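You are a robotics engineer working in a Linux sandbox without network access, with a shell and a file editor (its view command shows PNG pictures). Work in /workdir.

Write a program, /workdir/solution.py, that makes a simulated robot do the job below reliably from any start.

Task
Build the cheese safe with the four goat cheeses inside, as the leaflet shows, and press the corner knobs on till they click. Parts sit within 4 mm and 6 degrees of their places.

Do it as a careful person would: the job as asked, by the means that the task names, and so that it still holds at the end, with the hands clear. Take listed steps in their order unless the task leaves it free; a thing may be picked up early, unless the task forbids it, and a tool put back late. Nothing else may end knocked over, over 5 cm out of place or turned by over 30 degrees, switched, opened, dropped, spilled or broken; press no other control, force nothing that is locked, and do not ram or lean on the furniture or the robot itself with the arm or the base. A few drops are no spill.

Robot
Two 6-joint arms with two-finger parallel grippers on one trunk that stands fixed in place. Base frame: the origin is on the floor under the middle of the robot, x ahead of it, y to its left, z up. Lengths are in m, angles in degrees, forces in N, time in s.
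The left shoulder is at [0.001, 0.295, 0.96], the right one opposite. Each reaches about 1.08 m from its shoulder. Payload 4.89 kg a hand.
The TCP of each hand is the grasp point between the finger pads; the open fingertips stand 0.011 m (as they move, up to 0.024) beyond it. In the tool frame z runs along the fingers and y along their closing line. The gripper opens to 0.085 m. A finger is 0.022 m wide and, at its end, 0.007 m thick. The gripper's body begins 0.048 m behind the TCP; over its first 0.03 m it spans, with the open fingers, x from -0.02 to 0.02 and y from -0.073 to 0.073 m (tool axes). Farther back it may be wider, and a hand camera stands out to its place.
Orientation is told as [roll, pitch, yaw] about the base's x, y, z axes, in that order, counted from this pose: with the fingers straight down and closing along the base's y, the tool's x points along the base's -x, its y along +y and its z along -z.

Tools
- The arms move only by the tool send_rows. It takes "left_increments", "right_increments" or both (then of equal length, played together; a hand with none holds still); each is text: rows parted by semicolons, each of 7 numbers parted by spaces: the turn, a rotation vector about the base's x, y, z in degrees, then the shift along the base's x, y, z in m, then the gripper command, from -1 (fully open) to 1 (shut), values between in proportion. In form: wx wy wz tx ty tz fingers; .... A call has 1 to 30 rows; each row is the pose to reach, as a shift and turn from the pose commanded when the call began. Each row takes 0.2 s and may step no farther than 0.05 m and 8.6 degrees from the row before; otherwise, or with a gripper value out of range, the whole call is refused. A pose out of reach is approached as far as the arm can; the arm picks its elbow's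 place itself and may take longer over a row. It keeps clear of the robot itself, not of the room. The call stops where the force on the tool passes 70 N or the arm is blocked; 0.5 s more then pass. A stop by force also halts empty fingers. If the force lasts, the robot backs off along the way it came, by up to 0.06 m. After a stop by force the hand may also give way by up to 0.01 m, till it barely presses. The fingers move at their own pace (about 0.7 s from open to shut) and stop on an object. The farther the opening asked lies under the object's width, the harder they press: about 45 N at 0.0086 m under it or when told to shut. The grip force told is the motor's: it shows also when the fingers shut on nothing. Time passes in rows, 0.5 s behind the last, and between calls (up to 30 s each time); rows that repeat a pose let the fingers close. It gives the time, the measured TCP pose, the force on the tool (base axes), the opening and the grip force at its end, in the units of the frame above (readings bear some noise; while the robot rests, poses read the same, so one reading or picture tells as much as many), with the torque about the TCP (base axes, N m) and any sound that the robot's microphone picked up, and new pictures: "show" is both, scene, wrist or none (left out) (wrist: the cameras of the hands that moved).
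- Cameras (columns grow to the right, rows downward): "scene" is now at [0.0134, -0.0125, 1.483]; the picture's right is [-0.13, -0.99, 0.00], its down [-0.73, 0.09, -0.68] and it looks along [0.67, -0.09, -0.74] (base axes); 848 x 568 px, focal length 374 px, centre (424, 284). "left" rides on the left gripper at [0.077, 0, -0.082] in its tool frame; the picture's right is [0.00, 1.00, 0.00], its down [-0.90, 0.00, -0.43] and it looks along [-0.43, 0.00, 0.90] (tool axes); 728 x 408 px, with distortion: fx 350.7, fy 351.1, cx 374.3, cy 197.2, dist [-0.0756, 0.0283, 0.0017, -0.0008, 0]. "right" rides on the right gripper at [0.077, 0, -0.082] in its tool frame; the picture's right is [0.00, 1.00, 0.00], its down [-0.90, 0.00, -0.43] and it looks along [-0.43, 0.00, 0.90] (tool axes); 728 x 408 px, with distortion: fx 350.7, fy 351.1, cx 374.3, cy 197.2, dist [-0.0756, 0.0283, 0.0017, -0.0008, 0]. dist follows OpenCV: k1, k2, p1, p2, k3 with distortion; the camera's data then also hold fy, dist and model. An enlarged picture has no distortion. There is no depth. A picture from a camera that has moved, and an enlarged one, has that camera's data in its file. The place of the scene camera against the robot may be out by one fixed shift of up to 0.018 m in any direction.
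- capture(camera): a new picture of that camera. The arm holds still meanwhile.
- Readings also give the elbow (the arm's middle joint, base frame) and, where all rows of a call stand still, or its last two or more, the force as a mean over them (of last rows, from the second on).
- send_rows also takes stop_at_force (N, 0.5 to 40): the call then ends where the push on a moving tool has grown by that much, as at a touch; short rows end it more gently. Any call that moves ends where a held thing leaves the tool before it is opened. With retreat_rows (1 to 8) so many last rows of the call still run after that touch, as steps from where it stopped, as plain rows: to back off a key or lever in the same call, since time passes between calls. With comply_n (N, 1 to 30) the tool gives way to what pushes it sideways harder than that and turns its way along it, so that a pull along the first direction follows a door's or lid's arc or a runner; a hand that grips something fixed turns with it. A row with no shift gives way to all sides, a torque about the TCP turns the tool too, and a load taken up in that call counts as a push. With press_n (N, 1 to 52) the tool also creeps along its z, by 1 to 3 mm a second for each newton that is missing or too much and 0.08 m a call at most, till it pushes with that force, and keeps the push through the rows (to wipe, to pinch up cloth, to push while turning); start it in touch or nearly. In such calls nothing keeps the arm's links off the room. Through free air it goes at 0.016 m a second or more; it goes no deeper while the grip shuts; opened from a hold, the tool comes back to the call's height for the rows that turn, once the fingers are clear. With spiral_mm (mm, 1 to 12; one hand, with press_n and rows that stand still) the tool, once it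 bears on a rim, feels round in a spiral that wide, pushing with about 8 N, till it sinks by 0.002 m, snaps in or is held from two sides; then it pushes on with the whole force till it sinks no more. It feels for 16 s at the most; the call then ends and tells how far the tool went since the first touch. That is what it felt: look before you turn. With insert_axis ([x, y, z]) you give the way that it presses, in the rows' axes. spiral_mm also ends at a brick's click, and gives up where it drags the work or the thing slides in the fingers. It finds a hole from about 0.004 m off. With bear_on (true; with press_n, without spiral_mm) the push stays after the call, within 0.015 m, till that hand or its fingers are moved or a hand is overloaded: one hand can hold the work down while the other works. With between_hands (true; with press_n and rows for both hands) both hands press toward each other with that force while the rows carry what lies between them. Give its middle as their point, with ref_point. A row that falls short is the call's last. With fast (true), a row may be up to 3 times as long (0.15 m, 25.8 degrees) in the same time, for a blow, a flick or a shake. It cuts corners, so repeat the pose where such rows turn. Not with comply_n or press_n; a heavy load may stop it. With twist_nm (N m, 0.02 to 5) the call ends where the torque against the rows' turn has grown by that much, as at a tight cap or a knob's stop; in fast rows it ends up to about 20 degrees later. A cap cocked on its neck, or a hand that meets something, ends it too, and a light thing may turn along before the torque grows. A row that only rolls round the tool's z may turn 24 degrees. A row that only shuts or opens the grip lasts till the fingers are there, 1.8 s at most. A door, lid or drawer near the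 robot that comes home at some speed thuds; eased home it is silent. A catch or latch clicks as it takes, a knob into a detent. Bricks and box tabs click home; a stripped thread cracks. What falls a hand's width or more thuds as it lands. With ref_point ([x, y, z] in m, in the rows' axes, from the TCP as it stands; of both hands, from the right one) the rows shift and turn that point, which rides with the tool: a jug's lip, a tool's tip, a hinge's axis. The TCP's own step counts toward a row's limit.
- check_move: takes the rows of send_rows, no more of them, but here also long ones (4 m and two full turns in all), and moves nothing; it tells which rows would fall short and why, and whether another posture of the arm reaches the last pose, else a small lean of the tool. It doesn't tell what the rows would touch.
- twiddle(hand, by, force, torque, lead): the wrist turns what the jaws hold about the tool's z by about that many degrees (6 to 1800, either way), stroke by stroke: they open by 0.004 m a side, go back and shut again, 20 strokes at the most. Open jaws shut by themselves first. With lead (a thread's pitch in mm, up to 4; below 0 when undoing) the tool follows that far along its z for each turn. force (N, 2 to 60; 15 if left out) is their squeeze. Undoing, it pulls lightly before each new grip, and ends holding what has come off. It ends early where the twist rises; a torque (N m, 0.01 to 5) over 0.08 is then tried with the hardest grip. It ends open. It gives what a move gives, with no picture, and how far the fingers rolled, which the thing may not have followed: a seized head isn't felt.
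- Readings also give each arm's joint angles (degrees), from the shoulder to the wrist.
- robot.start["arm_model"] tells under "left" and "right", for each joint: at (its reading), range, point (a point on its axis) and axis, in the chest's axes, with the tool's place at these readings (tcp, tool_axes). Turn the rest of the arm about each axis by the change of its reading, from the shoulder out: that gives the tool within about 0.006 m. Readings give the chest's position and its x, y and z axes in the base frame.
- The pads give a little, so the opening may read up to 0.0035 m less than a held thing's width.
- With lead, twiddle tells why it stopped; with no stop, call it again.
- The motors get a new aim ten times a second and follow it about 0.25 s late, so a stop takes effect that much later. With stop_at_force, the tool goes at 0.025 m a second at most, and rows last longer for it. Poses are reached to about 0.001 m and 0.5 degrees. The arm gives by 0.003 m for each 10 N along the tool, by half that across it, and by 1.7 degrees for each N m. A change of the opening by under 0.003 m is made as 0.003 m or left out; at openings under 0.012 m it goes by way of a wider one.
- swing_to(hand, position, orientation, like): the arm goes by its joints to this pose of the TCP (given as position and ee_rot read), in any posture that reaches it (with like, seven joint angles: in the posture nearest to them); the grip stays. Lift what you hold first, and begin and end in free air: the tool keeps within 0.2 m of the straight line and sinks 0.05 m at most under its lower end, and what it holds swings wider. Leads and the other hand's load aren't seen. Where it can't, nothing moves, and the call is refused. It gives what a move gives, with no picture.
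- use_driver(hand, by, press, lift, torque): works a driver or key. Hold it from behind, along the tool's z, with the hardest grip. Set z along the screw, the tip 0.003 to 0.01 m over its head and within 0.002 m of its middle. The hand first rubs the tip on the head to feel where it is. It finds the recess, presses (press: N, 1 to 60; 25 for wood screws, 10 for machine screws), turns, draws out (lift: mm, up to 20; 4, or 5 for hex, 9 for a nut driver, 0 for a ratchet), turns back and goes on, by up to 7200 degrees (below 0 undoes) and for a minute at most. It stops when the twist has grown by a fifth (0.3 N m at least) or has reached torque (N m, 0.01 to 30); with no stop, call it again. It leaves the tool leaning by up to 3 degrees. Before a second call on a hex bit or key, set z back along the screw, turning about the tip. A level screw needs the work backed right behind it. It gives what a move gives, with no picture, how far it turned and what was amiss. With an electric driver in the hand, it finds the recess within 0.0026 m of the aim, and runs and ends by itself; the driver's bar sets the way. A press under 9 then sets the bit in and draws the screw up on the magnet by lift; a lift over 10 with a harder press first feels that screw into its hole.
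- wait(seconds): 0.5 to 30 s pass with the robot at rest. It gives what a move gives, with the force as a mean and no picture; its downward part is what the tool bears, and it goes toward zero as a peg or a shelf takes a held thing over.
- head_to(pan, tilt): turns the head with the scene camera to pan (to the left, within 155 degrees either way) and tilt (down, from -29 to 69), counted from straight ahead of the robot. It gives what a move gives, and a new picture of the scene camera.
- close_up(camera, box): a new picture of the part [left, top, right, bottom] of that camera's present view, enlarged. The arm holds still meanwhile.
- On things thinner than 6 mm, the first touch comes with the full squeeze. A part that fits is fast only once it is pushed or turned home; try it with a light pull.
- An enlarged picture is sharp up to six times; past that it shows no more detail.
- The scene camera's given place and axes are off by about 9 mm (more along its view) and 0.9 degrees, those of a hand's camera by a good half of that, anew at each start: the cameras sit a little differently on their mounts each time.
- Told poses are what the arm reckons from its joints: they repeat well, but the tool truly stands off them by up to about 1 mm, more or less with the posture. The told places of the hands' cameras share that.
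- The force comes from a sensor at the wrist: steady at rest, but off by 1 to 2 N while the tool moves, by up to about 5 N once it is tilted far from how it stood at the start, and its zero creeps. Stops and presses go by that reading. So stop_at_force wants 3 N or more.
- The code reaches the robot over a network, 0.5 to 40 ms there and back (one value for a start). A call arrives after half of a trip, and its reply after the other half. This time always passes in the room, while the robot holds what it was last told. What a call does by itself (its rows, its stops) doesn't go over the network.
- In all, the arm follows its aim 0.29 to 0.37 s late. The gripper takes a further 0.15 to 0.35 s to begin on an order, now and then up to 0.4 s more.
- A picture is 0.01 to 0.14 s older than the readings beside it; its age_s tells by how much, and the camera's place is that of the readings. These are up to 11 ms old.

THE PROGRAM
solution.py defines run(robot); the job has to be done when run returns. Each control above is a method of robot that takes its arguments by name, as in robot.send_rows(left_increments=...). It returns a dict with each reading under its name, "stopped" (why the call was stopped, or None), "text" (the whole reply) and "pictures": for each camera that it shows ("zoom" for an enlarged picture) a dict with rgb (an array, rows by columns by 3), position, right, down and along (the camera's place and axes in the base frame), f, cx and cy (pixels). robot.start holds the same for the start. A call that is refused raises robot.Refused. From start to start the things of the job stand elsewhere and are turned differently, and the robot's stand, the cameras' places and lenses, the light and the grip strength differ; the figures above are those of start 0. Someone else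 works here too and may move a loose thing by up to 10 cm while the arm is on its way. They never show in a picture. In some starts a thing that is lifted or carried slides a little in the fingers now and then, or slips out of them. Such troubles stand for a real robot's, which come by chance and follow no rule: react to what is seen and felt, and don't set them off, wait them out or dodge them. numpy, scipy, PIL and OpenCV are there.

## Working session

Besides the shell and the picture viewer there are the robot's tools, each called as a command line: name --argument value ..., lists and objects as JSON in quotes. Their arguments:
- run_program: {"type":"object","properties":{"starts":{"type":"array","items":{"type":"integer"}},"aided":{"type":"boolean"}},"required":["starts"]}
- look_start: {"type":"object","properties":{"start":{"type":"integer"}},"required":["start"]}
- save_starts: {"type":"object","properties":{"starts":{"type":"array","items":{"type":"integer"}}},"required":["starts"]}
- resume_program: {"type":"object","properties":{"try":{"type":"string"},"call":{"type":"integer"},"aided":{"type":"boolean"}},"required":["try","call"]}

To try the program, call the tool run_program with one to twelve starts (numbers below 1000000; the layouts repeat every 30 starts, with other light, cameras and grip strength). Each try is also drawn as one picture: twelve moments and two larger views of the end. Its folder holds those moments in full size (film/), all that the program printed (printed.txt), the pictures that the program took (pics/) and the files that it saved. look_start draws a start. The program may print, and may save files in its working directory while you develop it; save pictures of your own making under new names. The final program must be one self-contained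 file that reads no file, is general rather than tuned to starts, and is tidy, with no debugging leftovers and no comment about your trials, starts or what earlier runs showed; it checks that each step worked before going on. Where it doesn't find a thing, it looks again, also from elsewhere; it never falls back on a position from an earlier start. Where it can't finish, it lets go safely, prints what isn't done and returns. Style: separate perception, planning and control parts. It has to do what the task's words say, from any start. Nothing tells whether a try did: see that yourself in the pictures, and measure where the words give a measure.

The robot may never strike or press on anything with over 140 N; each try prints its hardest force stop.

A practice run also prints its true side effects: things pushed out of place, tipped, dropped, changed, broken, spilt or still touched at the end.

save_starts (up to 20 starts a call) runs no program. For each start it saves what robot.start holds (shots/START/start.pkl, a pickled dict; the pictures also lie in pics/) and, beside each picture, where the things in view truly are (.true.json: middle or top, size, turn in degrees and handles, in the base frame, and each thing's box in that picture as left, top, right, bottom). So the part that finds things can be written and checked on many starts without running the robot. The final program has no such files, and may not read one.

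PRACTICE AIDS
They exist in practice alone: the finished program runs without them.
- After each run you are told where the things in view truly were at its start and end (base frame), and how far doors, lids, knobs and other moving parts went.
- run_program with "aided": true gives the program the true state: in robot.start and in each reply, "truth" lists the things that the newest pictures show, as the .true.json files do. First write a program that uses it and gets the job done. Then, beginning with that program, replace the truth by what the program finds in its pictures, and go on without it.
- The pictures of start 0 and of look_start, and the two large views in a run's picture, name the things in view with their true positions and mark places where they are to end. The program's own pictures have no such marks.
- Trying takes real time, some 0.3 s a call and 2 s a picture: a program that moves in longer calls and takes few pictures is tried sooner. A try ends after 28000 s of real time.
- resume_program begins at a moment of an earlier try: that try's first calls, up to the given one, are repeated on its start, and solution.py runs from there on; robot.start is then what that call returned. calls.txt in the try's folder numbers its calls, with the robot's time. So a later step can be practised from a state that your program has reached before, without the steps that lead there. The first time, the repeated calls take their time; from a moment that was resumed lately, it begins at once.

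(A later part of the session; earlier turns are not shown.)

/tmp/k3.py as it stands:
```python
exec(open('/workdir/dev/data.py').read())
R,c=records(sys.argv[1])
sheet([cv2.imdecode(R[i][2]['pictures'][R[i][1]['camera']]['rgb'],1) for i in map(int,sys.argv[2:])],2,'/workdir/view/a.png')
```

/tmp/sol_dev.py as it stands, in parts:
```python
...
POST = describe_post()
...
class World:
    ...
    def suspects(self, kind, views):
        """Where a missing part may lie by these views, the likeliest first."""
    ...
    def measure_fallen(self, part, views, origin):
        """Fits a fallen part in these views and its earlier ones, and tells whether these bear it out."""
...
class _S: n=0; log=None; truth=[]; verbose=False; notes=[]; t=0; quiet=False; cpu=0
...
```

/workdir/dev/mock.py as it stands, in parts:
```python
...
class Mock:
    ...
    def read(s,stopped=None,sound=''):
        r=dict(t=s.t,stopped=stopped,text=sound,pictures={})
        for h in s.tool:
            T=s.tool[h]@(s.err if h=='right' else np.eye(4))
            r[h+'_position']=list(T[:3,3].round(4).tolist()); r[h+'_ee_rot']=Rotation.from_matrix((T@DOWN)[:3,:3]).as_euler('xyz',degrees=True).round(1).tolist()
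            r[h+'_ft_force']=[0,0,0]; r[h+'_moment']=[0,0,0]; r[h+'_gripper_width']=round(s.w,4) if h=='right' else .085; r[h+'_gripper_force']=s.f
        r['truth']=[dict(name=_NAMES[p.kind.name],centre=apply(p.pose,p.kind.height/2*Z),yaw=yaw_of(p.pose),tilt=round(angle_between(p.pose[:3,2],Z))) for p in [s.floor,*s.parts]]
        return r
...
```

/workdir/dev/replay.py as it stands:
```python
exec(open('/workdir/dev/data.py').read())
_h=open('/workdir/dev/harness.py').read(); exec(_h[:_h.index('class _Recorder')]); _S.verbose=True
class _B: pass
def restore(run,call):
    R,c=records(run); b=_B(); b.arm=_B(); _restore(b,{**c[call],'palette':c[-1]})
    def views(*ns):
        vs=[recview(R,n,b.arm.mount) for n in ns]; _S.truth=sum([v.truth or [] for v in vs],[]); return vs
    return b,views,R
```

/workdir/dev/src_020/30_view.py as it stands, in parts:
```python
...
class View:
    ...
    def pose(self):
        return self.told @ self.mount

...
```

run_program --starts '[352,353,354,355]' --aided true

```text
start 352: the program ran to its end; ended at 778 s after 447 calls; force stops 0; side effects: none; picture: runs/021_start352/film.png
truly, at the start (base frame, m): cheese safe floor middle [0.829, -0.267, 0.757], turned -45.0 degrees; drying rack middle [0.691, 0.019, 0.776], turned -45.0 degrees; goat cheese middle [0.861, -0.448, 0.753], turned -45.0 degrees; goat cheese middle [0.917, -0.504, 0.753], turned -45.0 degrees; goat cheese middle [0.974, -0.561, 0.753], turned -45.0 degrees; goat cheese middle [1.03, -0.617, 0.753], turned -45.0 degrees; grooved post middle [0.906, -0.395, 0.82], turned -45.0 degrees; grooved post middle [0.945, -0.433, 0.82], turned -45.0 degrees; grooved post middle [0.949, -0.352, 0.82], turned -45.0 degrees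; grooved post middle [0.988, -0.391, 0.82], turned -45.0 degrees; gauze panel middle [0.489, -0.016, 0.801], turned 45.0 degrees; gauze panel middle [0.529, -0.055, 0.801], turned 45.0 degrees; gauze panel middle [0.569, -0.095, 0.801], turned 45.0 degrees; front panel middle [0.612, -0.138, 0.801], turned 45.0 degrees; safe roof middle [1.105, -0.472, 0.762], turned -45.0 degrees; corner knob middle [0.614, -0.206, 0.753], turned -45.0 degrees
truly, at the end (base frame, m): cheese safe floor middle [0.829, -0.267, 0.757], turned -45.0 degrees; drying rack middle [0.829, -0.267, 0.806], turned -45.0 degrees; goat cheese middle [0.828, -0.312, 0.794], turned -28.0 degrees; goat cheese middle [0.829, -0.221, 0.794], turned -45.0 degrees; goat cheese middle [0.875, -0.268, 0.794], turned -44.0 degrees; goat cheese middle [0.782, -0.267, 0.794], turned -45.0 degrees; grooved post middle [0.907, -0.395, 0.82], turned -45.0 degrees; grooved post middle [0.574, -0.041, 0.752], turned 135.0 degrees; grooved post middle [0.829, -0.374, 0.831], turned 45.0 degrees; grooved post middle [0.723, -0.267, 0.831], turned -45.0 degrees; gauze panel middle [0.489, -0.016, 0.801], turned 45.0 degrees; gauze panel middle [0.529, -0.055, 0.801], turned 45.0 degrees; gauze panel middle [0.568, -0.095, 0.801], turned 45.0 degrees; front panel middle [0.612, -0.138, 0.801], turned 45.0 degrees; safe roof middle [1.105, -0.472, 0.762], turned -45.0 degrees; corner knob middle [0.614, -0.206, 0.753], turned -45.0 degrees
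mount (1.8 1.2 2.3 mm; 0.0 -0.0 0.0) q 0.91 floor [ 0.8288 -0.2677  0.7421] err(-0.6 -0.4 0.1; yaw 90.1 tilt 0)
found {'rack': 1, 'chees': 4, 'post': 4, 'gauze': 3, 'front': 1, 'roof': 1, 'knob': 4}
drop plan {('post', 3): 0.16, ('post', 1): 0.18, ('post', 2): 0.17, ('gauz', 0): 0.12, ('gauz', 2): 0.24, ('fron', 0): 0.15, ('roof', 0): 0.16, ('knob', 3): 0.12, ('knob', 1): 0.2}
DROPPED ('post', 1) at 0.17 [ 0.0228 -0.0435  0.0733]
Trying again: the post has slipped out of the fingers.
DROPPED ('post', 2) at 0.16 [0.0797 0.0709 0.048 ]
Trying again: the post has slipped out of the fingers.
Trying again: no post could be taken.
Trying again: no post could be taken.
FAILED post no post could be taken
Stopped because no post could be taken.
Not in place: 2 x post, 3 x gauze panel, 1 x front panel, 1 x roof, 4 x knob.
end: calls 447 t 777.5 cpu 119

start 353: the program ran to its end; ended at 450 s after 216 calls; force stops 0; side effects: cheese cage post1 on the floor; picture: runs/021_start353/film.png
truly, at the start (base frame, m): cheese safe floor middle [0.811, -0.279, 0.757], turned -45.0 degrees; drying rack middle [0.672, 0.007, 0.776], turned -45.0 degrees; goat cheese middle [0.843, -0.459, 0.753], turned -45.0 degrees; goat cheese middle [0.9, -0.515, 0.753], turned -45.0 degrees; goat cheese middle [0.956, -0.572, 0.753], turned -45.0 degrees; goat cheese middle [1.013, -0.628, 0.753], turned -45.0 degrees; grooved post middle [0.889, -0.406, 0.82], turned -45.0 degrees; grooved post middle [0.928, -0.445, 0.82], turned -45.0 degrees; grooved post middle [0.931, -0.363, 0.82], turned -45.0 degrees; grooved post middle [0.97, -0.402, 0.82], turned -45.0 degrees; gauze panel middle [0.471, -0.028, 0.801], turned 45.0 degrees; gauze panel middle [0.51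, -0.067, 0.801], turned 45.0 degrees; gauze panel middle [0.55, -0.107, 0.801], turned 45.0 degrees; front panel middle [0.593, -0.15, 0.801], turned 45.0 degrees; safe roof middle [1.087, -0.483, 0.762], turned -45.0 degrees; corner knob middle [0.596, -0.218, 0.753], turned -45.0 degrees
truly, at the end (base frame, m): cheese safe floor middle [0.811, -0.279, 0.757], turned -45.0 degrees; drying rack middle [0.811, -0.279, 0.806], turned -45.0 degrees; goat cheese middle [0.811, -0.231, 0.794], turned -47.0 degrees; goat cheese middle [0.81, -0.325, 0.794], turned -29.0 degrees; goat cheese middle [0.858, -0.279, 0.794], turned -44.0 degrees; goat cheese middle [0.764, -0.279, 0.794], turned -45.0 degrees; grooved post middle [0.705, -0.279, 0.831], turned -45.0 degrees; grooved post middle [0.654, -0.493, 0.01], turned 74.0 degrees; grooved post middle [0.811, -0.385, 0.831], turned 45.0 degrees; grooved post middle [0.936, -0.471, 0.752], turned -49.0 degrees; gauze panel middle [0.471, -0.028, 0.801], turned 45.0 degrees; gauze panel middle [0.51, -0.067, 0.801], turned 45.0 degrees; gauze panel middle [0.55, -0.107, 0.801], turned 45.0 degrees; front panel middle [0.593, -0.15, 0.801], turned 45.0 degrees; safe roof middle [1.087, -0.483, 0.762], turned -45.0 degrees; corner knob middle [0.596, -0.218, 0.753], turned -45.0 degrees
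mount (-5.6 -2.4 -1.7 mm; -0.3 -0.5 -0.4) q 0.89 floor [ 0.8111 -0.2787  0.7418] err(0.3 0.1 -0.2; yaw 90.1 tilt 0)
found {'rack': 1, 'chees': 4, 'post': 4, 'gauze': 3, 'front': 1, 'roof': 1, 'knob': 4}
drop plan {('post', 0): 0.13, ('post', 2): 0.11, ('post', 1): 0.2, ('gauz', 2): 0.13, ('gauz', 0): 0.15, ('fron', 0): 0.13, ('roof', 0): 0.22, ('knob', 0): 0.16, ('knob', 3): 0.24}
DROPPED ('post', 0) at 0.11 [0.1049 0.011  0.0585]
Trying again: the post has slipped out of the fingers.
 MISSED post [ 0.9757 -0.4888  0.7797]
DROPPED ('post', 1) at 0.19 [ 0.0346 -0.105   0.0619]
Trying again: the post has slipped out of the fingers.
NOT FOUND post [([0.889, -0.406, 0.82], 0), ([0.654, -0.493, 0.01], 90), ([0.811, -0.385, 0.831], 0), ([0.97, -0.402, 0.82], 0)]
DROPPED ('post', 2) at 0.09 [0.1678 0.0599 0.0519]
FAILED post the post has slipped out of the fingers
Stopped because the post has slipped out of the fingers.
Not in place: 2 x post, 3 x gauze panel, 1 x front panel, 1 x roof, 4 x knob.
end: calls 216 t 449.8 cpu 111

start 354: the program ran to its end; ended at 421 s after 229 calls; force stops 0; side effects: none; picture: runs/021_start354/film.png
truly, at the start (base frame, m): cheese safe floor middle [0.812, -0.271, 0.757], turned -46.0 degrees; drying rack middle [0.679, 0.018, 0.776], turned -46.0 degrees; goat cheese middle [0.841, -0.452, 0.753], turned -46.0 degrees; goat cheese middle [0.897, -0.509, 0.753], turned -46.0 degrees; goat cheese middle [0.953, -0.567, 0.753], turned -46.0 degrees; goat cheese middle [1.008, -0.624, 0.753], turned -46.0 degrees; grooved post middle [0.888, -0.399, 0.82], turned -46.0 degrees; grooved post middle [0.926, -0.439, 0.82], turned -46.0 degrees; grooved post middle [0.931, -0.358, 0.82], turned -46.0 degrees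; grooved post middle [0.969, -0.397, 0.82], turned -46.0 degrees; gauze panel middle [0.477, -0.014, 0.801], turned 44.0 degrees; gauze panel middle [0.516, -0.054, 0.801], turned 44.0 degrees; gauze panel middle [0.555, -0.094, 0.801], turned 44.0 degrees; front panel middle [0.597, -0.138, 0.801], turned 44.0 degrees; safe roof middle [1.085, -0.48, 0.762], turned -46.0 degrees; corner knob middle [0.599, -0.206, 0.753], turned -46.0 degrees
truly, at the end (base frame, m): cheese safe floor middle [0.812, -0.271, 0.757], turned -46.0 degrees; drying rack middle [0.813, -0.271, 0.806], turned -46.0 degrees; goat cheese middle [0.811, -0.318, 0.794], turned -29.0 degrees; goat cheese middle [0.813, -0.225, 0.794], turned -46.0 degrees; goat cheese middle [0.858, -0.272, 0.794], turned -74.0 degrees; goat cheese middle [0.766, -0.27, 0.794], turned -37.0 degrees; grooved post middle [0.814, -0.165, 0.831], turned -136.0 degrees; grooved post middle [0.976, -0.25, 0.752], turned -29.0 degrees; grooved post middle [0.706, -0.269, 0.831], turned -46.0 degrees; grooved post middle [0.811, -0.377, 0.831], turned 44.0 degrees; gauze panel middle [0.477, -0.014, 0.801], turned 44.0 degrees; gauze panel middle [0.516, -0.054, 0.801], turned 44.0 degrees; gauze panel middle [0.555, -0.094, 0.801], turned 44.0 degrees; front panel middle [0.597, -0.138, 0.801], turned 44.0 degrees; safe roof middle [1.085, -0.48, 0.762], turned -46.0 degrees; corner knob middle [0.599, -0.206, 0.753], turned -46.0 degrees
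mount (-0.3 -1.3 4.8 mm; -0.1 -0.3 0.3) q 0.88 floor [ 0.8126 -0.2707  0.742 ] err(0.6 -0.2 0.0; yaw 90.1 tilt 0)
found {'rack': 1, 'chees': 4, 'post': 4, 'gauze': 3, 'front': 1, 'roof': 1, 'knob': 4}
drop plan {('post', 3): 0.18, ('post', 1): 0.11, ('post', 0): 0.18, ('gauz', 0): 0.11, ('gauz', 1): 0.18, ('fron', 0): 0.22, ('roof', 0): 0.11, ('knob', 0): 0.11, ('knob', 2): 0.19}
 MISSED cheese [ 0.952  -0.5668  0.7682]
DROPPED ('post', 0) at 0.17 [-0.0096 -0.0448  0.1042]
Trying again: the post has slipped out of the fingers.
DROPPED ('post', 1) at 0.09 [0.1313 0.0109 0.0469]
Trying again: the post has slipped out of the fingers.
DROPPED ('post', 3) at 0.17 [0.1113 0.0555 0.0509]
FAILED post the post has slipped out of the fingers
Stopped because the post has slipped out of the fingers.
Not in place: 1 x post, 3 x gauze panel, 1 x front panel, 1 x roof, 4 x knob.
end: calls 229 t 421.2 cpu 97

start 355: the program ran to its end; ended at 439 s after 219 calls; force stops 0; side effects: cheese cage post1 on the floor; picture: runs/021_start355/film.png
truly, at the start (base frame, m): cheese safe floor middle [0.829, -0.267, 0.757], turned -45.0 degrees; drying rack middle [0.691, 0.019, 0.776], turned -45.0 degrees; goat cheese middle [0.86, -0.448, 0.753], turned -45.0 degrees; goat cheese middle [0.917, -0.504, 0.753], turned -45.0 degrees; goat cheese middle [0.974, -0.561, 0.753], turned -45.0 degrees; goat cheese middle [1.03, -0.618, 0.753], turned -45.0 degrees; grooved post middle [0.906, -0.395, 0.82], turned -45.0 degrees; grooved post middle [0.945, -0.434, 0.82], turned -45.0 degrees; grooved post middle [0.949, -0.352, 0.82], turned -45.0 degrees; grooved post middle [0.988, -0.391, 0.82], turned -45.0 degrees; gauze panel middle [0.489, -0.016,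 0.801], turned 45.0 degrees; gauze panel middle [0.529, -0.055, 0.801], turned 45.0 degrees; gauze panel middle [0.568, -0.095, 0.801], turned 45.0 degrees; front panel middle [0.612, -0.138, 0.801], turned 45.0 degrees; safe roof middle [1.104, -0.473, 0.762], turned -45.0 degrees; corner knob middle [0.614, -0.206, 0.753], turned -45.0 degrees
truly, at the end (base frame, m): cheese safe floor middle [0.829, -0.267, 0.757], turned -45.0 degrees; drying rack middle [0.828, -0.267, 0.806], turned -45.0 degrees; goat cheese middle [0.829, -0.221, 0.794], turned -45.0 degrees; goat cheese middle [0.828, -0.314, 0.794], turned -30.0 degrees; goat cheese middle [0.875, -0.268, 0.794], turned -44.0 degrees; goat cheese middle [0.781, -0.267, 0.794], turned -61.0 degrees; grooved post middle [0.723, -0.267, 0.831], turned -45.0 degrees; grooved post middle [0.957, -0.645, 0.01], turned -10.0 degrees; grooved post middle [0.829, -0.373, 0.831], turned 45.0 degrees; grooved post middle [0.829, -0.161, 0.831], turned -135.0 degrees; gauze panel middle [0.489, -0.016, 0.801], turned 45.0 degrees; gauze panel middle [0.529, -0.055, 0.801], turned 45.0 degrees; gauze panel middle [0.569, -0.095, 0.801], turned 45.0 degrees; front panel middle [0.612, -0.138, 0.801], turned 45.0 degrees; safe roof middle [1.104, -0.473, 0.762], turned -45.0 degrees; corner knob middle [0.614, -0.206, 0.753], turned -45.0 degrees
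mount (-2.1 -1.6 7.7 mm; 0.0 -0.2 0.0) q 0.86 floor [ 0.8287 -0.2676  0.7432] err(-0.7 -0.2 1.2; yaw 90.0 tilt 0)
found {'rack': 1, 'chees': 4, 'post': 4, 'gauze': 3, 'front': 1, 'roof': 1, 'knob': 4}
drop plan {('chee', 3): 0.25, ('post', 3): 0.13, ('post', 0): 0.19, ('post', 1): 0.14, ('gauz', 0): 0.23, ('gauz', 1): 0.19, ('fron', 0): 0.23, ('knob', 2): 0.13, ('knob', 1): 0.18}
DROPPED ('chee', 3) at 0.25 [ 0.0829 -0.1095  0.0653]
Trying again: the cheese has slipped out of the fingers.
DROPPED ('post', 0) at 0.14 [ 0.0742 -0.0755  0.042 ]
Trying again: the post has slipped out of the fingers.
DROPPED ('post', 1) at 0.13 [ 0.0776 -0.1065  0.0606]
Trying again: the post has slipped out of the fingers.
NOT FOUND post [([0.906, -0.395, 0.82], 0), ([0.957, -0.645, 0.01], 90), ([0.829, -0.373, 0.831], 0), ([0.988, -0.391, 0.82], 0)]
Trying again: a post isn't to be found.
Trying again: a post isn't to be found.
FAILED post a post isn't to be found
Stopped because a post isn't to be found.
Not in place: 1 x post, 3 x gauze panel, 1 x front panel, 1 x roof, 4 x knob.
end: calls 219 t 438.4 cpu 105
```

```bash
cd /workdir; for k in post gauz fron knob chee roof rack; do tail -1 /tmp/cover_$k.txt; done; grep -n -E "== call|fallen post|catch post|MISHAP|MISSED|meeting|DROPPED" runs/021_start352/log.txt | sed -n 8,60p | cut -c1-170
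```

```text
{'catch': 176, 'OFF': 29, 'NONE': 6, 'usual': 5} 9 60 80 130 145 173
{'catch': 94, 'NONE': 8, 'OFF': 5, 'usual': 6, 'usual*': 2, 'drag': 5} 11 15 33 39 44 46 105 111
{'catch': 59, 'NONE': 5} 9 27 42 49 50
{'usual': 67, 'catch': 69, 'removal': 55, 'NONE': 1} 128
{'usual': 154, 'NONE': 19, 'OFF': 13} 6 14 32 38 45 52 69 78 80 99 100 101 102 103 114 146 163 164 170
{'usual': 36}
{'usual': 36}
274:DROPPED ('post', 1) at 0.17 [ 0.0228 -0.0435  0.0733]
276: MISHAP the post has slipped out of the fingers
283:== call 107 t 202 cpu 48 built 6
298: fallen post rough 0.80 q 0.81 [666. 417.] moved (4.1 1.1 156.5 mm; 108.1 -141.3 -5.9) uvh [ 0.1002 -0.0295  0.0434] tilt 60 yaw 100 err [ 3.5 -2.4 -0.5] true tilt 61
300:  meeting 15.2736 0.02 20.0 71.2528 [-0.0163  0.      0.028 ]
301: catch post cost 118 lean 45 skew 15 grip [-0.     -0.0228  0.0952] tilt 60
304: fallen post rough 0.91 q 0.98 [661.] moved (0.7 -0.3 4.5 mm; 0.1 -1.3 -90.7) uvh [ 0.0964 -0.0316  0.0448] tilt 61 yaw -26 err [-0.7 -1.2  0.9] true tilt 61
306:  meeting 21.9723 0.02 40.0 80.4917 [-0.0141  0.      0.0362]
307: catch post cost 143 lean 46 skew -15 grip [0.0258 0.     0.0879] tilt 60
310: fallen post rough 0.92 q 0.95 [619.] moved (-0.3 -0.1 -0.1 mm; -0.0 0.1 -0.2) uvh [ 0.0964 -0.0316  0.0446] tilt 61 yaw -26 err [-0.6 -1.2  0.7] true tilt 61
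313:  meeting 21.9168 0.02 40.0 80.3547 [-0.0141  0.      0.0362]
329: fallen post rough 0.89 q 0.88 [447. 306.] moved (10.9 -0.3 0.2 mm; 0.2 -4.8 1.6) uvh [-0.3623  0.022   0.2901] tilt 5 yaw 32 err [ 0.5 -0.2  1.2] true tilt 5
339: fallen post rough 0.86 q 0.84 [369.] moved (-0.2 0.4 0.1 mm; -0.1 0.0 0.7) uvh [-0.3626  0.0223  0.2902] tilt 5 yaw 32 err [ 0.5 -0.8  1.3] true tilt 5
364:== call 152 t 298 cpu 65 built 7
380:DROPPED ('post', 2) at 0.16 [0.0797 0.0709 0.048 ]
382: MISHAP the post has slipped out of the fingers
389:== call 161 t 318 cpu 71 built 7
404: fallen post rough 0.41 q 0.41 [552. 597.] moved (-5.2 1.6 4.7 mm; 1.1 3.2 83.0) uvh [0.0826 0.0932 0.0339] tilt 104 yaw -107 err [ 18.8 -11.3  -6. ] true tilt 90
419: fallen post rough 0.72 q 0.71 [1143.  843.] moved (1.5 -3.6 0.9 mm; -5.4 -2.7 -3.0) uvh [0.082  0.0901 0.0405] tilt 90 yaw 97 err [ 16.1 -13.1   0.6] true tilt 90
421:  meeting 38.9339 0.0142 20.0 70.3165 [ 0.0163 -0.      0.028 ]
422: catch post cost 17 lean 15 skew 0 grip [0.     0.0158 0.1048] tilt 105
425: fallen post rough 0.71 q 0.80 [1017.] moved (-0.0 -1.0 0.5 mm; -0.5 0.0 -1.9) uvh [0.0825 0.0902 0.0402] tilt 89 yaw 97 err [ 16.6 -13.4   0.3] true tilt 90
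428:  meeting 38.9334 0.0142 20.0 70.3165 [ 0.0163 -0.      0.028 ]
443: fallen post rough 0.88 q 0.88 [648. 513.] moved (-0.7 -0.1 148.1 mm; -127.7 -126.7 0.2) uvh [-0.3649  0.0201  0.2813] tilt 180 yaw -91 err [ 0.5 -0.7  1.4] true tilt
451: fallen post rough 0.81 q 0.79 [324. 315.] moved (0.7 -0.1 -0.3 mm; -0.1 -0.2 -0.1) uvh [-0.3655  0.0306  0.291 ] tilt 14 yaw 90 err [ 0.5 -0.9  1.1] true tilt 14
459: fallen post rough 0.82 q 0.81 [324. 318.] moved (-0.4 -0.4 0.2 mm; 0.0 0.1 0.5) uvh [-0.3652  0.0304  0.2911] tilt 14 yaw 91 err [ 0.6 -1.3  1.2] true tilt 14
467: fallen post rough 0.82 q 0.81 [333. 318.] moved (0.3 0.5 0.1 mm; 0.1 0.0 -0.2) uvh [-0.3655  0.0306  0.2913] tilt 14 yaw 90 err [0.5 0.1 1.4] true tilt 14
475: fallen post rough 0.83 q 0.84 [330. 312.] moved (-0.0 0.1 0.8 mm; -0.1 0.1 -0.4) uvh [-0.3662  0.0304  0.2918] tilt 14 yaw 90 err [-0.2 -0.6  1.9] true tilt 14
483: fallen post rough 0.80 q 0.82 [324. 318.] moved (-0.8 -0.0 -0.7 mm; 0.1 -0.2 0.4) uvh [-0.366   0.03    0.2908] tilt 14 yaw 91 err [-0.3 -1.   2. ] true tilt 14
491: fallen post rough 0.82 q 0.83 [327. 321.] moved (0.6 -0.6 0.0 mm; 0.0 0.0 -0.1) uvh [-0.3661  0.0308  0.2912] tilt 14 yaw 90 err [ 0.2 -0.3  1.3] true tilt 14
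499: fallen post rough 0.80 q 0.79 [336. 321.] moved (-0.7 1.1 0.1 mm; 0.1 0.0 -0.0) uvh [-0.3669  0.0302  0.2912] tilt 14 yaw 90 err [ 0.2 -0.2  1.3] true tilt 14
507: fallen post rough 0.81 q 0.80 [324. 312.] moved (0.7 -0.5 -0.2 mm; -0.0 -0.0 0.6) uvh [-0.3653  0.0309  0.291 ] tilt 14 yaw 91 err [ 0.8 -0.8  1.1] true tilt 14
515: fallen post rough 0.82 q 0.84 [330. 309.] moved (-0.5 -0.2 0.0 mm; 0.0 -0.0 -0.4) uvh [-0.3656  0.0297  0.2917] tilt 14 yaw 90 err [-0.2 -0.5  1.8] true tilt 14
523: fallen post rough 0.78 q 0.81 [321. 318.] moved (0.6 0.1 -0.2 mm; -0.1 0.2 -0.0) uvh [-0.3662  0.031   0.2913] tilt 14 yaw 90 err [ 0.2 -0.2  1.4] true tilt 14
524: MISHAP no post could be taken
529:== call 270 t 511 cpu 98 built 7
537: fallen post rough 0.81 q 0.80 [324. 318.] moved (-0.4 0.2 -0.2 mm; 0.1 0.0 -0.4) uvh [-0.3659  0.0302  0.291 ] tilt 14 yaw 90 err [-0.  -0.2  1.1] true tilt 14
545: fallen post rough 0.84 q 0.82 [330. 318.] moved (0.3 -0.2 -0.2 mm; -0.1 -0.2 0.5) uvh [-0.3658  0.0304  0.2913] tilt 13 yaw 91 err [ 0.1 -0.2  0.4] true tilt 14
553: fallen post rough 0.82 q 0.81 [336. 330.] moved (1.2 1.2 -5.3 mm; 0.4 -0.3 -0.2) uvh [-0.3662  0.0315  0.29  ] tilt 0 yaw 90 err [ 0.6  0.9 -1.9] true tilt 14
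561: fallen post rough 0.56 q 0.29 [607. 576.] moved (5.7 5.1 -47.8 mm; 1.2 -0.4 0.6) uvh [-0.3684  0.0375  0.2903] tilt 0 yaw 92 err [  4.3   6.7 -14.6] true tilt 13
569: fallen post rough 0.55 q 0.27 [593. 570.] moved (5.7 5.0 -49.2 mm; 1.2 -0.3 0.8) uvh [-0.3681  0.0379  0.2892] tilt 0 yaw 93 err [  4.8   6.7 -15.7] true tilt 13
577: fallen post rough 0.50 q 0.29 [613. 573.] moved (6.9 4.5 -46.5 mm; 1.3 -1.2 0.2) uvh [-0.3674  0.0366  0.2915] tilt 0 yaw 92 err [  4.4   5.4 -13.4] true tilt 13
585: fallen post rough 0.52 q 0.26 [616. 582.] moved (7.5 4.9 -45.0 mm; 1.4 -1.5 0.3) uvh [-0.3674  0.0362  0.2928] tilt 0 yaw 92 err [  4.1   5.1 -12.1] true tilt 13
593: fallen post rough 0.55 q 0.26 [623. 585.] moved (7.8 4.9 -44.8 mm; 1.4 -1.6 0.5) uvh [-0.3675  0.0363  0.293 ] tilt 0 yaw 92 err [  4.1   5.2 -11.9] true tilt 13
601: fallen post rough 0.51 q 0.27 [624. 588.] moved (7.2 4.4 -44.7 mm; 1.3 -1.6 0.3) uvh [-0.3673  0.0357  0.293 ] tilt 0 yaw 92 err [  3.8   4.6 -11.9] true tilt 13
609: fallen post rough 0.53 q 0.27 [625. 576.] moved (7.3 4.9 -44.7 mm; 1.3 -1.5 0.6) uvh [-0.3675  0.036   0.2929] tilt 0 yaw 92 err [  3.9   5.1 -12. ] true tilt 13
617: fallen post rough 0.53 q 0.29 [631. 588.] moved (7.0 4.7 -43.4 mm; 1.3 -1.5 0.3) uvh [-0.3675  0.0356  0.2941] tilt 0 yaw 92 err [  3.6   4.7 -10.8] true tilt 13
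625: fallen post rough 0.53 q 0.26 [626. 573.] moved (6.9 5.4 -45.6 mm; 1.3 -1.4 1.0) uvh [-0.3683  0.0362  0.2922] tilt 0 yaw 93 err [  3.5   5.7 -12.7] true tilt 13
626: MISHAP no post could be taken
631:== call 356 t 637 cpu 109 built 7
639: fallen post rough 0.51 q 0.26 [634. 585.] moved (7.2 4.1 -44.1 mm; 1.1 -1.5 0.1) uvh [-0.3675  0.0356  0.2936] tilt 0 yaw 92 err [  3.7   4.9 -11.3] true tilt 13
647: fallen post rough 0.52 q 0.24 [631. 588.] moved (6.8 3.9 -44.1 mm; 1.1 -1.4 1.1) uvh [-0.3673  0.0354  0.2936] tilt 0 yaw 93 err [  3.7   4.6 -11.3] true tilt 13
655: fallen post rough 0.53 q 0.28 [627. 573.] moved (8.0 4.9 -44.8 mm; 1.3 -1.7 0.3) uvh [-0.3677  0.0362  0.293 ] tilt 0 yaw 92 err [  3.9   5.5 -11.9] true tilt 14
```

```bash
cd /workdir; export OMP_NUM_THREADS=1 OPENBLAS_NUM_THREADS=1; grep -n "echoes" -B12 -A8 src/35_find.py | sed -n 1,45p; grep -n "capture" runs/021_start352/log.txt | awk -F'#' '{print $2}' | awk '$1>160 && $1<200 {printf "%s ",$1}'; python /tmp/k3.py 021_start352 179 181 183 187
```

```text
79-    for view in views:
80-        frontal = unit(label.mean(axis=0) - view.pose[:3, 3]) @ pose[:3, 1]
81-        tones = [view.tones_at(points, others) for points in (label, rail)]
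82-        if frontal > 0.25 and min(map(len, tones)) > 6:
83-            paler = np.median(tones[0][:, 2]) - np.median(tones[1][:, 2])
84-            total += frontal * (np.clip(paler / -REDDER[2], 0, 1) - 0.5)
85-    return total
86-
87-
88-def measure_surely(kind, guess, views, others):
89-    """Measures a part, and tries the shifts and turns after which it looks much the same."""
90-    fit = measure(kind, guess, views, others, 0.002)
91:    fit = best_of([fit, *(measure(kind, fit.pose @ shift(echo), views, others, 0.002) for echo in kind.echoes)])
92-    turns = np.arange(kind.lookalike, kind.symmetry, kind.lookalike) if kind.lookalike else ()
93-    fits = [fit, *(measure(kind, fit.pose @ turn(angle * Z), views, others, 0.001) for angle in turns)]
94-    note("facings", kind.name, [round(fit.evidence) for fit in fits], kind is FRONT and [round(label_evidence(fit.pose, views, others), 2) for fit in fits])
95-    return max(fits, key=lambda fit: label_evidence(fit.pose, views, others)) if kind is FRONT else best_of(fits)
96-
97-
98-def taken(point, bodies):
99-    return any(shape.gap(apply(inverse(pose), point)) < 0.009 for shape, pose in bodies)
161 163 165 167 169 171 173 175 177 179 181 183 187 193 196 198 
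```

View /workdir/view/a.png

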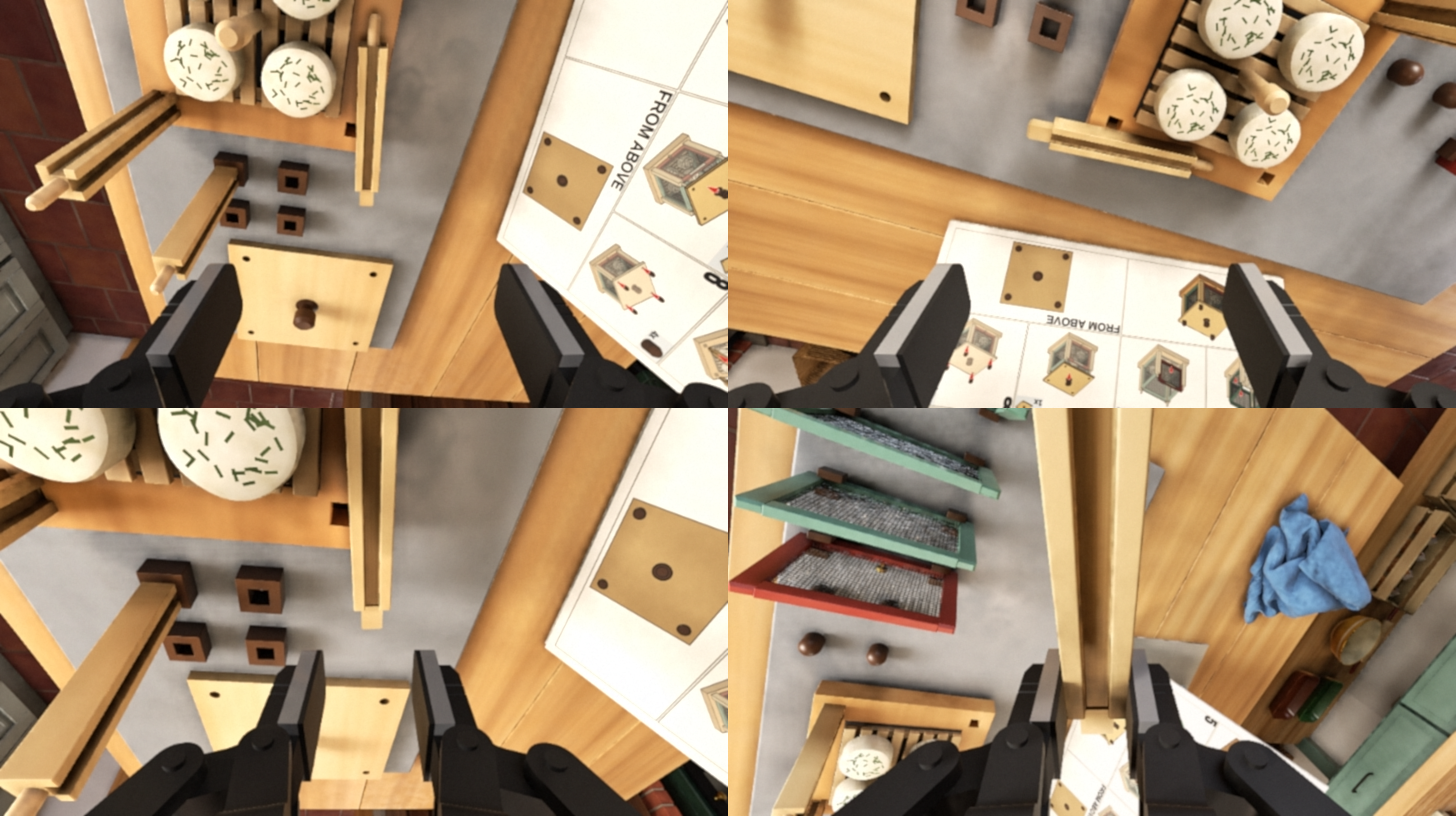

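```bash
cd /workdir; export OMP_NUM_THREADS=1 OPENBLAS_NUM_THREADS=1; sed -n 538,561p runs/021_start352/log.txt | sed -E 's/ M \[[^]]*\]//' | cut -c1-150 | grep -v capture; sed -n 548,560p runs/021_start352/log.txt | grep capture; grep -B8 -A6 MISSED runs/021_start354/log.txt | sed -E 's/ M \[[^]]*\]//' | cut -c1-190;  grep -B9 -A1 MISSED runs/021_start353/log.txt | sed -E 's/ M \[[^]]*\]//' | cut -c1-190
```

```text
   #278 522.8 send_rows n10  [0.7558, -0.2634, 1.0423] [-0.1, -9.8, -15.2] F [-0.5, 0.3, 0.2] w 0.0851 0.1  
   #280 523.8 send_rows L1  [0.5714, 0.0172, 1.0739] [-91.6, 76.1, 43.4] F [-2.9, -0.2, 0.7] w 0.0201 21.5  
   #281 526.5 send_rows n10  [0.5552, 0.0368, 1.228] [0.0, -10.1, -34.7] F [-0.8, -0.2, -0.7] w 0.0851 0.1  
   #283 529.9 send_rows n13  [0.573, -0.0277, 1.2282] [0.2, -10.0, 65.1] F [-1.1, 0.0, -0.1] w 0.0851 0.0  
 fallen post rough 0.84 q 0.82 [330. 318.] moved (0.3 -0.2 -0.2 mm; -0.1 -0.2 0.5) uvh [-0.3658  0.0304  0.2913] tilt 13 yaw 91 err [ 0.1 -0.2  0.4] t
   #285 533.1 send_rows n10  [0.7563, -0.264, 1.042] [0.3, -9.8, -14.9] F [-0.9, -0.1, -0.1] w 0.0851 0.0  
   #287 534.2 send_rows L1  [0.5714, 0.0172, 1.0751] [-91.3, 76.1, 43.0] F [-3.3, 0.5, 0.5] w 0.0201 21.9  
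   #288 536.9 send_rows n10  [0.5557, 0.0362, 1.2278] [-0.4, -10.2, -34.8] F [-1.0, 0.4, -0.2] w 0.0851 0.1  
   #290 540.3 send_rows n13  [0.573, -0.0281, 1.2276] [-0.2, -10.0, 65.0] F [-1.0, 0.5, 0.7] w 0.0851 0.1  
 fallen post rough 0.82 q 0.81 [336. 330.] moved (1.2 1.2 -5.3 mm; 0.4 -0.3 -0.2) uvh [-0.3662  0.0315  0.29  ] tilt 0 yaw 90 err [ 0.6  0.9 -1.9] tru
   #292 543.5 send_rows n10  [0.7564, -0.2642, 1.0416] [0.0, -10.0, -15.1] F [-1.5, -0.1, 0.1] w 0.0851 0.0  
   #294 544.6 send_rows L1  [0.5707, 0.0175, 1.0881] [-92.5, 76.5, 41.8] F [-3.0, 0.2, 0.4] w 0.0201 22.0  
   #295 547.3 send_rows n10  [0.559, 0.0395, 1.2249] [0.1, -10.2, -35.0] F [-1.0, -0.2, -0.2] w 0.0851 0.0  
   #297 550.7 send_rows n13  [0.5761, -0.0244, 1.2254] [0.0, -10.1, 64.8] F [-1.2, 0.0, -0.4] w 0.0851 0.1  
 fallen post rough 0.56 q 0.29 [607. 576.] moved (5.7 5.1 -47.8 mm; 1.2 -0.4 0.6) uvh [-0.3684  0.0375  0.2903] tilt 0 yaw 92 err [  4.3   6.7 -14.6] 
   #289 capture
   #291 capture
   #293 capture
   #296 capture
   #298 capture
  job cheese 2 15 195 -5 220.6618
  option 64.1726 13
  job cheese 2 0 240 -5 225.9059
   #46 94.9 send_rows n16  [0.948, -0.569, 0.8216] [-0.1, -4.9, 14.3] F [0.1, -1.3, 0.3] w 0.0619 0.0  
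   #47 capture
  facings cheese [143] False
 loose cheese q 0.97/345 (-0.7 0.3 0.2 mm; 0.0 0.0 -0.0) err(-0.3 0.4 0.2; yaw 0.1 tilt 0)
   #48 97.5 send_rows n3 {'stop_at_force': 4} [0.9507, -0.5667, 0.7836] [0.0, -4.8, 14.3] F [0.2, -0.7, 0.6] w 0.0619 0.1 stopped in row 3 (right hand): the force on the tool changed by as m
 MISSED cheese [ 0.952  -0.5668  0.7682]
   #49 98.6 send_rows n3  [0.9479, -0.5681, 0.8202] [0.0, -4.9, 14.3] F [-0.1, -1.0, -0.8] w 0.0619 0.0  
   #50 capture
  facings cheese [-167] False
  facings cheese [135] False
  found cheese 0 0.972 321.0 1
 loose cheese q 0.97/321 (-44.6 22.2 0.3 mm; 0.0 0.0 0.0) err(0.8 0.7 0.5; yaw -1.9 tilt 0)
 fallen post rough 0.79 q 0.78 [402. 408.] moved (-1.2 1.0 -0.1 mm; 0.3 0.2 87.7) uvh [ 0.2207 -0.0112  0.0211] tilt 91 yaw -111 err [ 2.4  0.8 -2.1] true tilt 90
  catches post 45 80.9415
  meeting 26.3818 0.02 20.0 76.0046 [-0.0158  0.      0.0412]
 catch post cost 81 lean 18 skew -15 grip [-0.     -0.0213  0.127 ] tilt 90
   #103 208.1 send_rows n7  [0.9486, -0.5025, 0.859] [-18.1, -1.2, 114.9] F [0.8, 0.1, 1.1] w 0.032 0.1  
   #104 capture
 fallen post rough 0.75 q 0.74 [618.] moved (-0.3 -0.1 -0.1 mm; -1.4 0.3 0.5) uvh [ 0.2209 -0.0102  0.0195] tilt 93 yaw -111 err [ 3.1  1.4 -3.7] true tilt 90
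   #105 212.8 send_rows n3 {'stop_at_force': 4} [0.9752, -0.4888, 0.7797] [-18.4, -2.6, 115.2] F [-0.2, 0.0, 2.2] w 0.032 0.1  
   #106 214.1 send_rows n1  [0.9751, -0.4887, 0.7799] [-18.4, -2.6, 115.2] F [0.4, 0.4, 1.5] w 0.0281 26.4  
 MISSED post [ 0.9757 -0.4888  0.7797]
   #107 215.8 send_rows n4  [0.9499, -0.505, 0.8558] [-18.7, -2.5, 115.7] F [1.0, 0.7, 0.3] w 0.0325 0.0  
```

```bash
cd /workdir; export OMP_NUM_THREADS=1 OPENBLAS_NUM_THREADS=1; grep -n "^def fit_shape" -A32 src/30_view.py; cat > /tmp/m5.py <<'E'
exec(open('/workdir/dev/replay.py').read())
b,views,R=restore('021_start352',161); w=b.world
vs=views(179,181); t=[t for t in _S.truth if 'post' in t['name'] and t['tilt']>45][0]
part=w.suspects(POST,views(165,167,169,175,177))[0]; views(179,181); w.loose.append(part)
for i in range(int(sys.argv[1])):
    w.measure_fallen(part,vs,w.last_seen); print('scale error',np.abs(part.pose[:3,:3]@part.pose[:3,:3].T-np.eye(3)).max())
E
python /tmp/m5.py 9 | cut -c1-200
```

```text
279:def fit_shape(shape, guess, views, spread, others=(), axes=None, reaches=(0.005, 0.002, 0.001)):
280-    """Refines a pose. spread holds its three shifts and three turns about axes (or its own)."""
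281-    axes = guess if axes is None else axes
282-    relative = inverse(axes) @ guess
283-
284-    def posed(values):
285-        return axes @ shift(values[:3]) @ turn(values[3:]) @ relative
286-
287-    values, *support = adjust(
288-        lambda values, reach: [EdgeSamples(view, shape, posed(values), others, reach) for view in views],
289-        lambda values, group: group.predicted(posed(values)), spread, reaches)
290-    return Fit(posed(values), *support)
291-
292-
293-def align(view, sights):
294-    """Takes out a view's own small turn, by known things: (shape, pose, the bodies around it)."""
295-    values = adjust(
296-        lambda values, reach: [EdgeSamples(view, *sight, reach, count=100) for sight in sights],
297-        lambda values, group: group.predicted(group.pose, view.pose @ turn(values)), (0.25, 0.25, 0.25),
298-        (0.002,))[0]
299-    view.mount = view.mount @ turn(values)
300-
301-
302-def fit_mount(shape, guess, views, doubt):
303-    """Corrects the views' mount, whose place is off by about doubt, by a shape that stands still."""
304-    mount = views[0].mount
305-
306-    def posed(values):
307-        return guess @ shift(values[:3]) @ turn(values[3:6])
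308-
309-    def mounted(values):
310-        return mount @ shift(values[6:9]) @ turn(values[9:])
311-
  guesses post [0.6086 0.5822 0.5174]
 suspect post q 0.65/3009 uvh [0.0805 0.0897 0.0399] tilt 90 yaw 46 err [ 14.8 -12.3  -0. ] true tilt 90
 suspect post q 0.88/3069 uvh [0.0615 0.0874 0.04  ] tilt 90 yaw -122 err [-0.2 -0.5  0.2] true tilt 90
 suspect post q 0.30/2289 uvh [0.1055 0.0976 0.0378] tilt 127 yaw 98 err [ 38.1 -24.4  -2.1] true tilt 90
 fallen post rough 0.67 q 0.67 [741. 852.] moved (1.9 -0.5 0.6 mm; -0.2 -0.7 -0.2) uvh [0.0799 0.0893 0.0407] tilt 90 yaw 178 err [ 14.1 -12.2   0.9] true tilt 90
scale error 9.015010959956271e-14
 fallen post rough 0.68 q 0.68 [738. 849.] moved (0.1 -0.0 0.0 mm; -0.0 -0.0 -0.0) uvh [0.0799 0.0893 0.0408] tilt 90 yaw -176 err [ 14.1 -12.1   0.9] true tilt 90
scale error 8.115730310009894e-13
 fallen post rough 0.68 q 0.69 [744. 849.] moved (0.2 -0.1 0.3 mm; -0.0 -0.1 0.3) uvh [0.0796 0.0892 0.0408] tilt 91 yaw 152 err [ 13.8 -12.    0.9] true tilt 90
scale error 7.30304705598428e-12
 fallen post rough 0.68 q 0.68 [741. 852.] moved (-0.2 0.0 -0.3 mm; -0.0 0.1 -0.2) uvh [0.0799 0.0893 0.0408] tilt 90 yaw 164 err [ 14.1 -12.2   0.9] true tilt 90
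scale error 6.573475097582104e-11
 fallen post rough 0.68 q 0.68 [741. 849.] moved (-0.0 0.0 0.0 mm; 0.0 0.0 -0.2) uvh [0.0799 0.0893 0.0408] tilt 90 yaw -178 err [ 14.1 -12.1   0.9] true tilt 90
scale error 5.916176437636977e-10
 fallen post rough 0.67 q 0.68 [738. 852.] moved (-0.0 0.0 -0.1 mm; 0.0 0.0 0.1) uvh [0.08   0.0893 0.0408] tilt 90 yaw 171 err [ 14.2 -12.2   0.9] true tilt 90
scale error 5.324041651988409e-09
 fallen post rough 0.68 q 0.68 [738. 852.] moved (0.1 -0.0 -0.0 mm; -0.0 -0.0 0.1) uvh [0.08   0.0893 0.0408] tilt 90 yaw 159 err [ 14.1 -12.2   0.9] true tilt 90
scale error 4.791859198327586e-08
 fallen post rough 0.68 q 0.68 [741. 849.] moved (-0.0 0.0 0.1 mm; 0.0 0.0 -0.0) uvh [0.0799 0.0893 0.0408] tilt 90 yaw 162 err [ 14.1 -12.2   0.9] true tilt 90
scale error 4.3124757609369624e-07
 fallen post rough 0.68 q 0.68 [741. 849.] moved (0.1 -0.0 0.1 mm; -0.0 -0.1 0.1) uvh [0.0798 0.0893 0.0408] tilt 90 yaw 152 err [ 14.  -12.1   0.9] true tilt 90
scale error 3.881227907065465e-06
```

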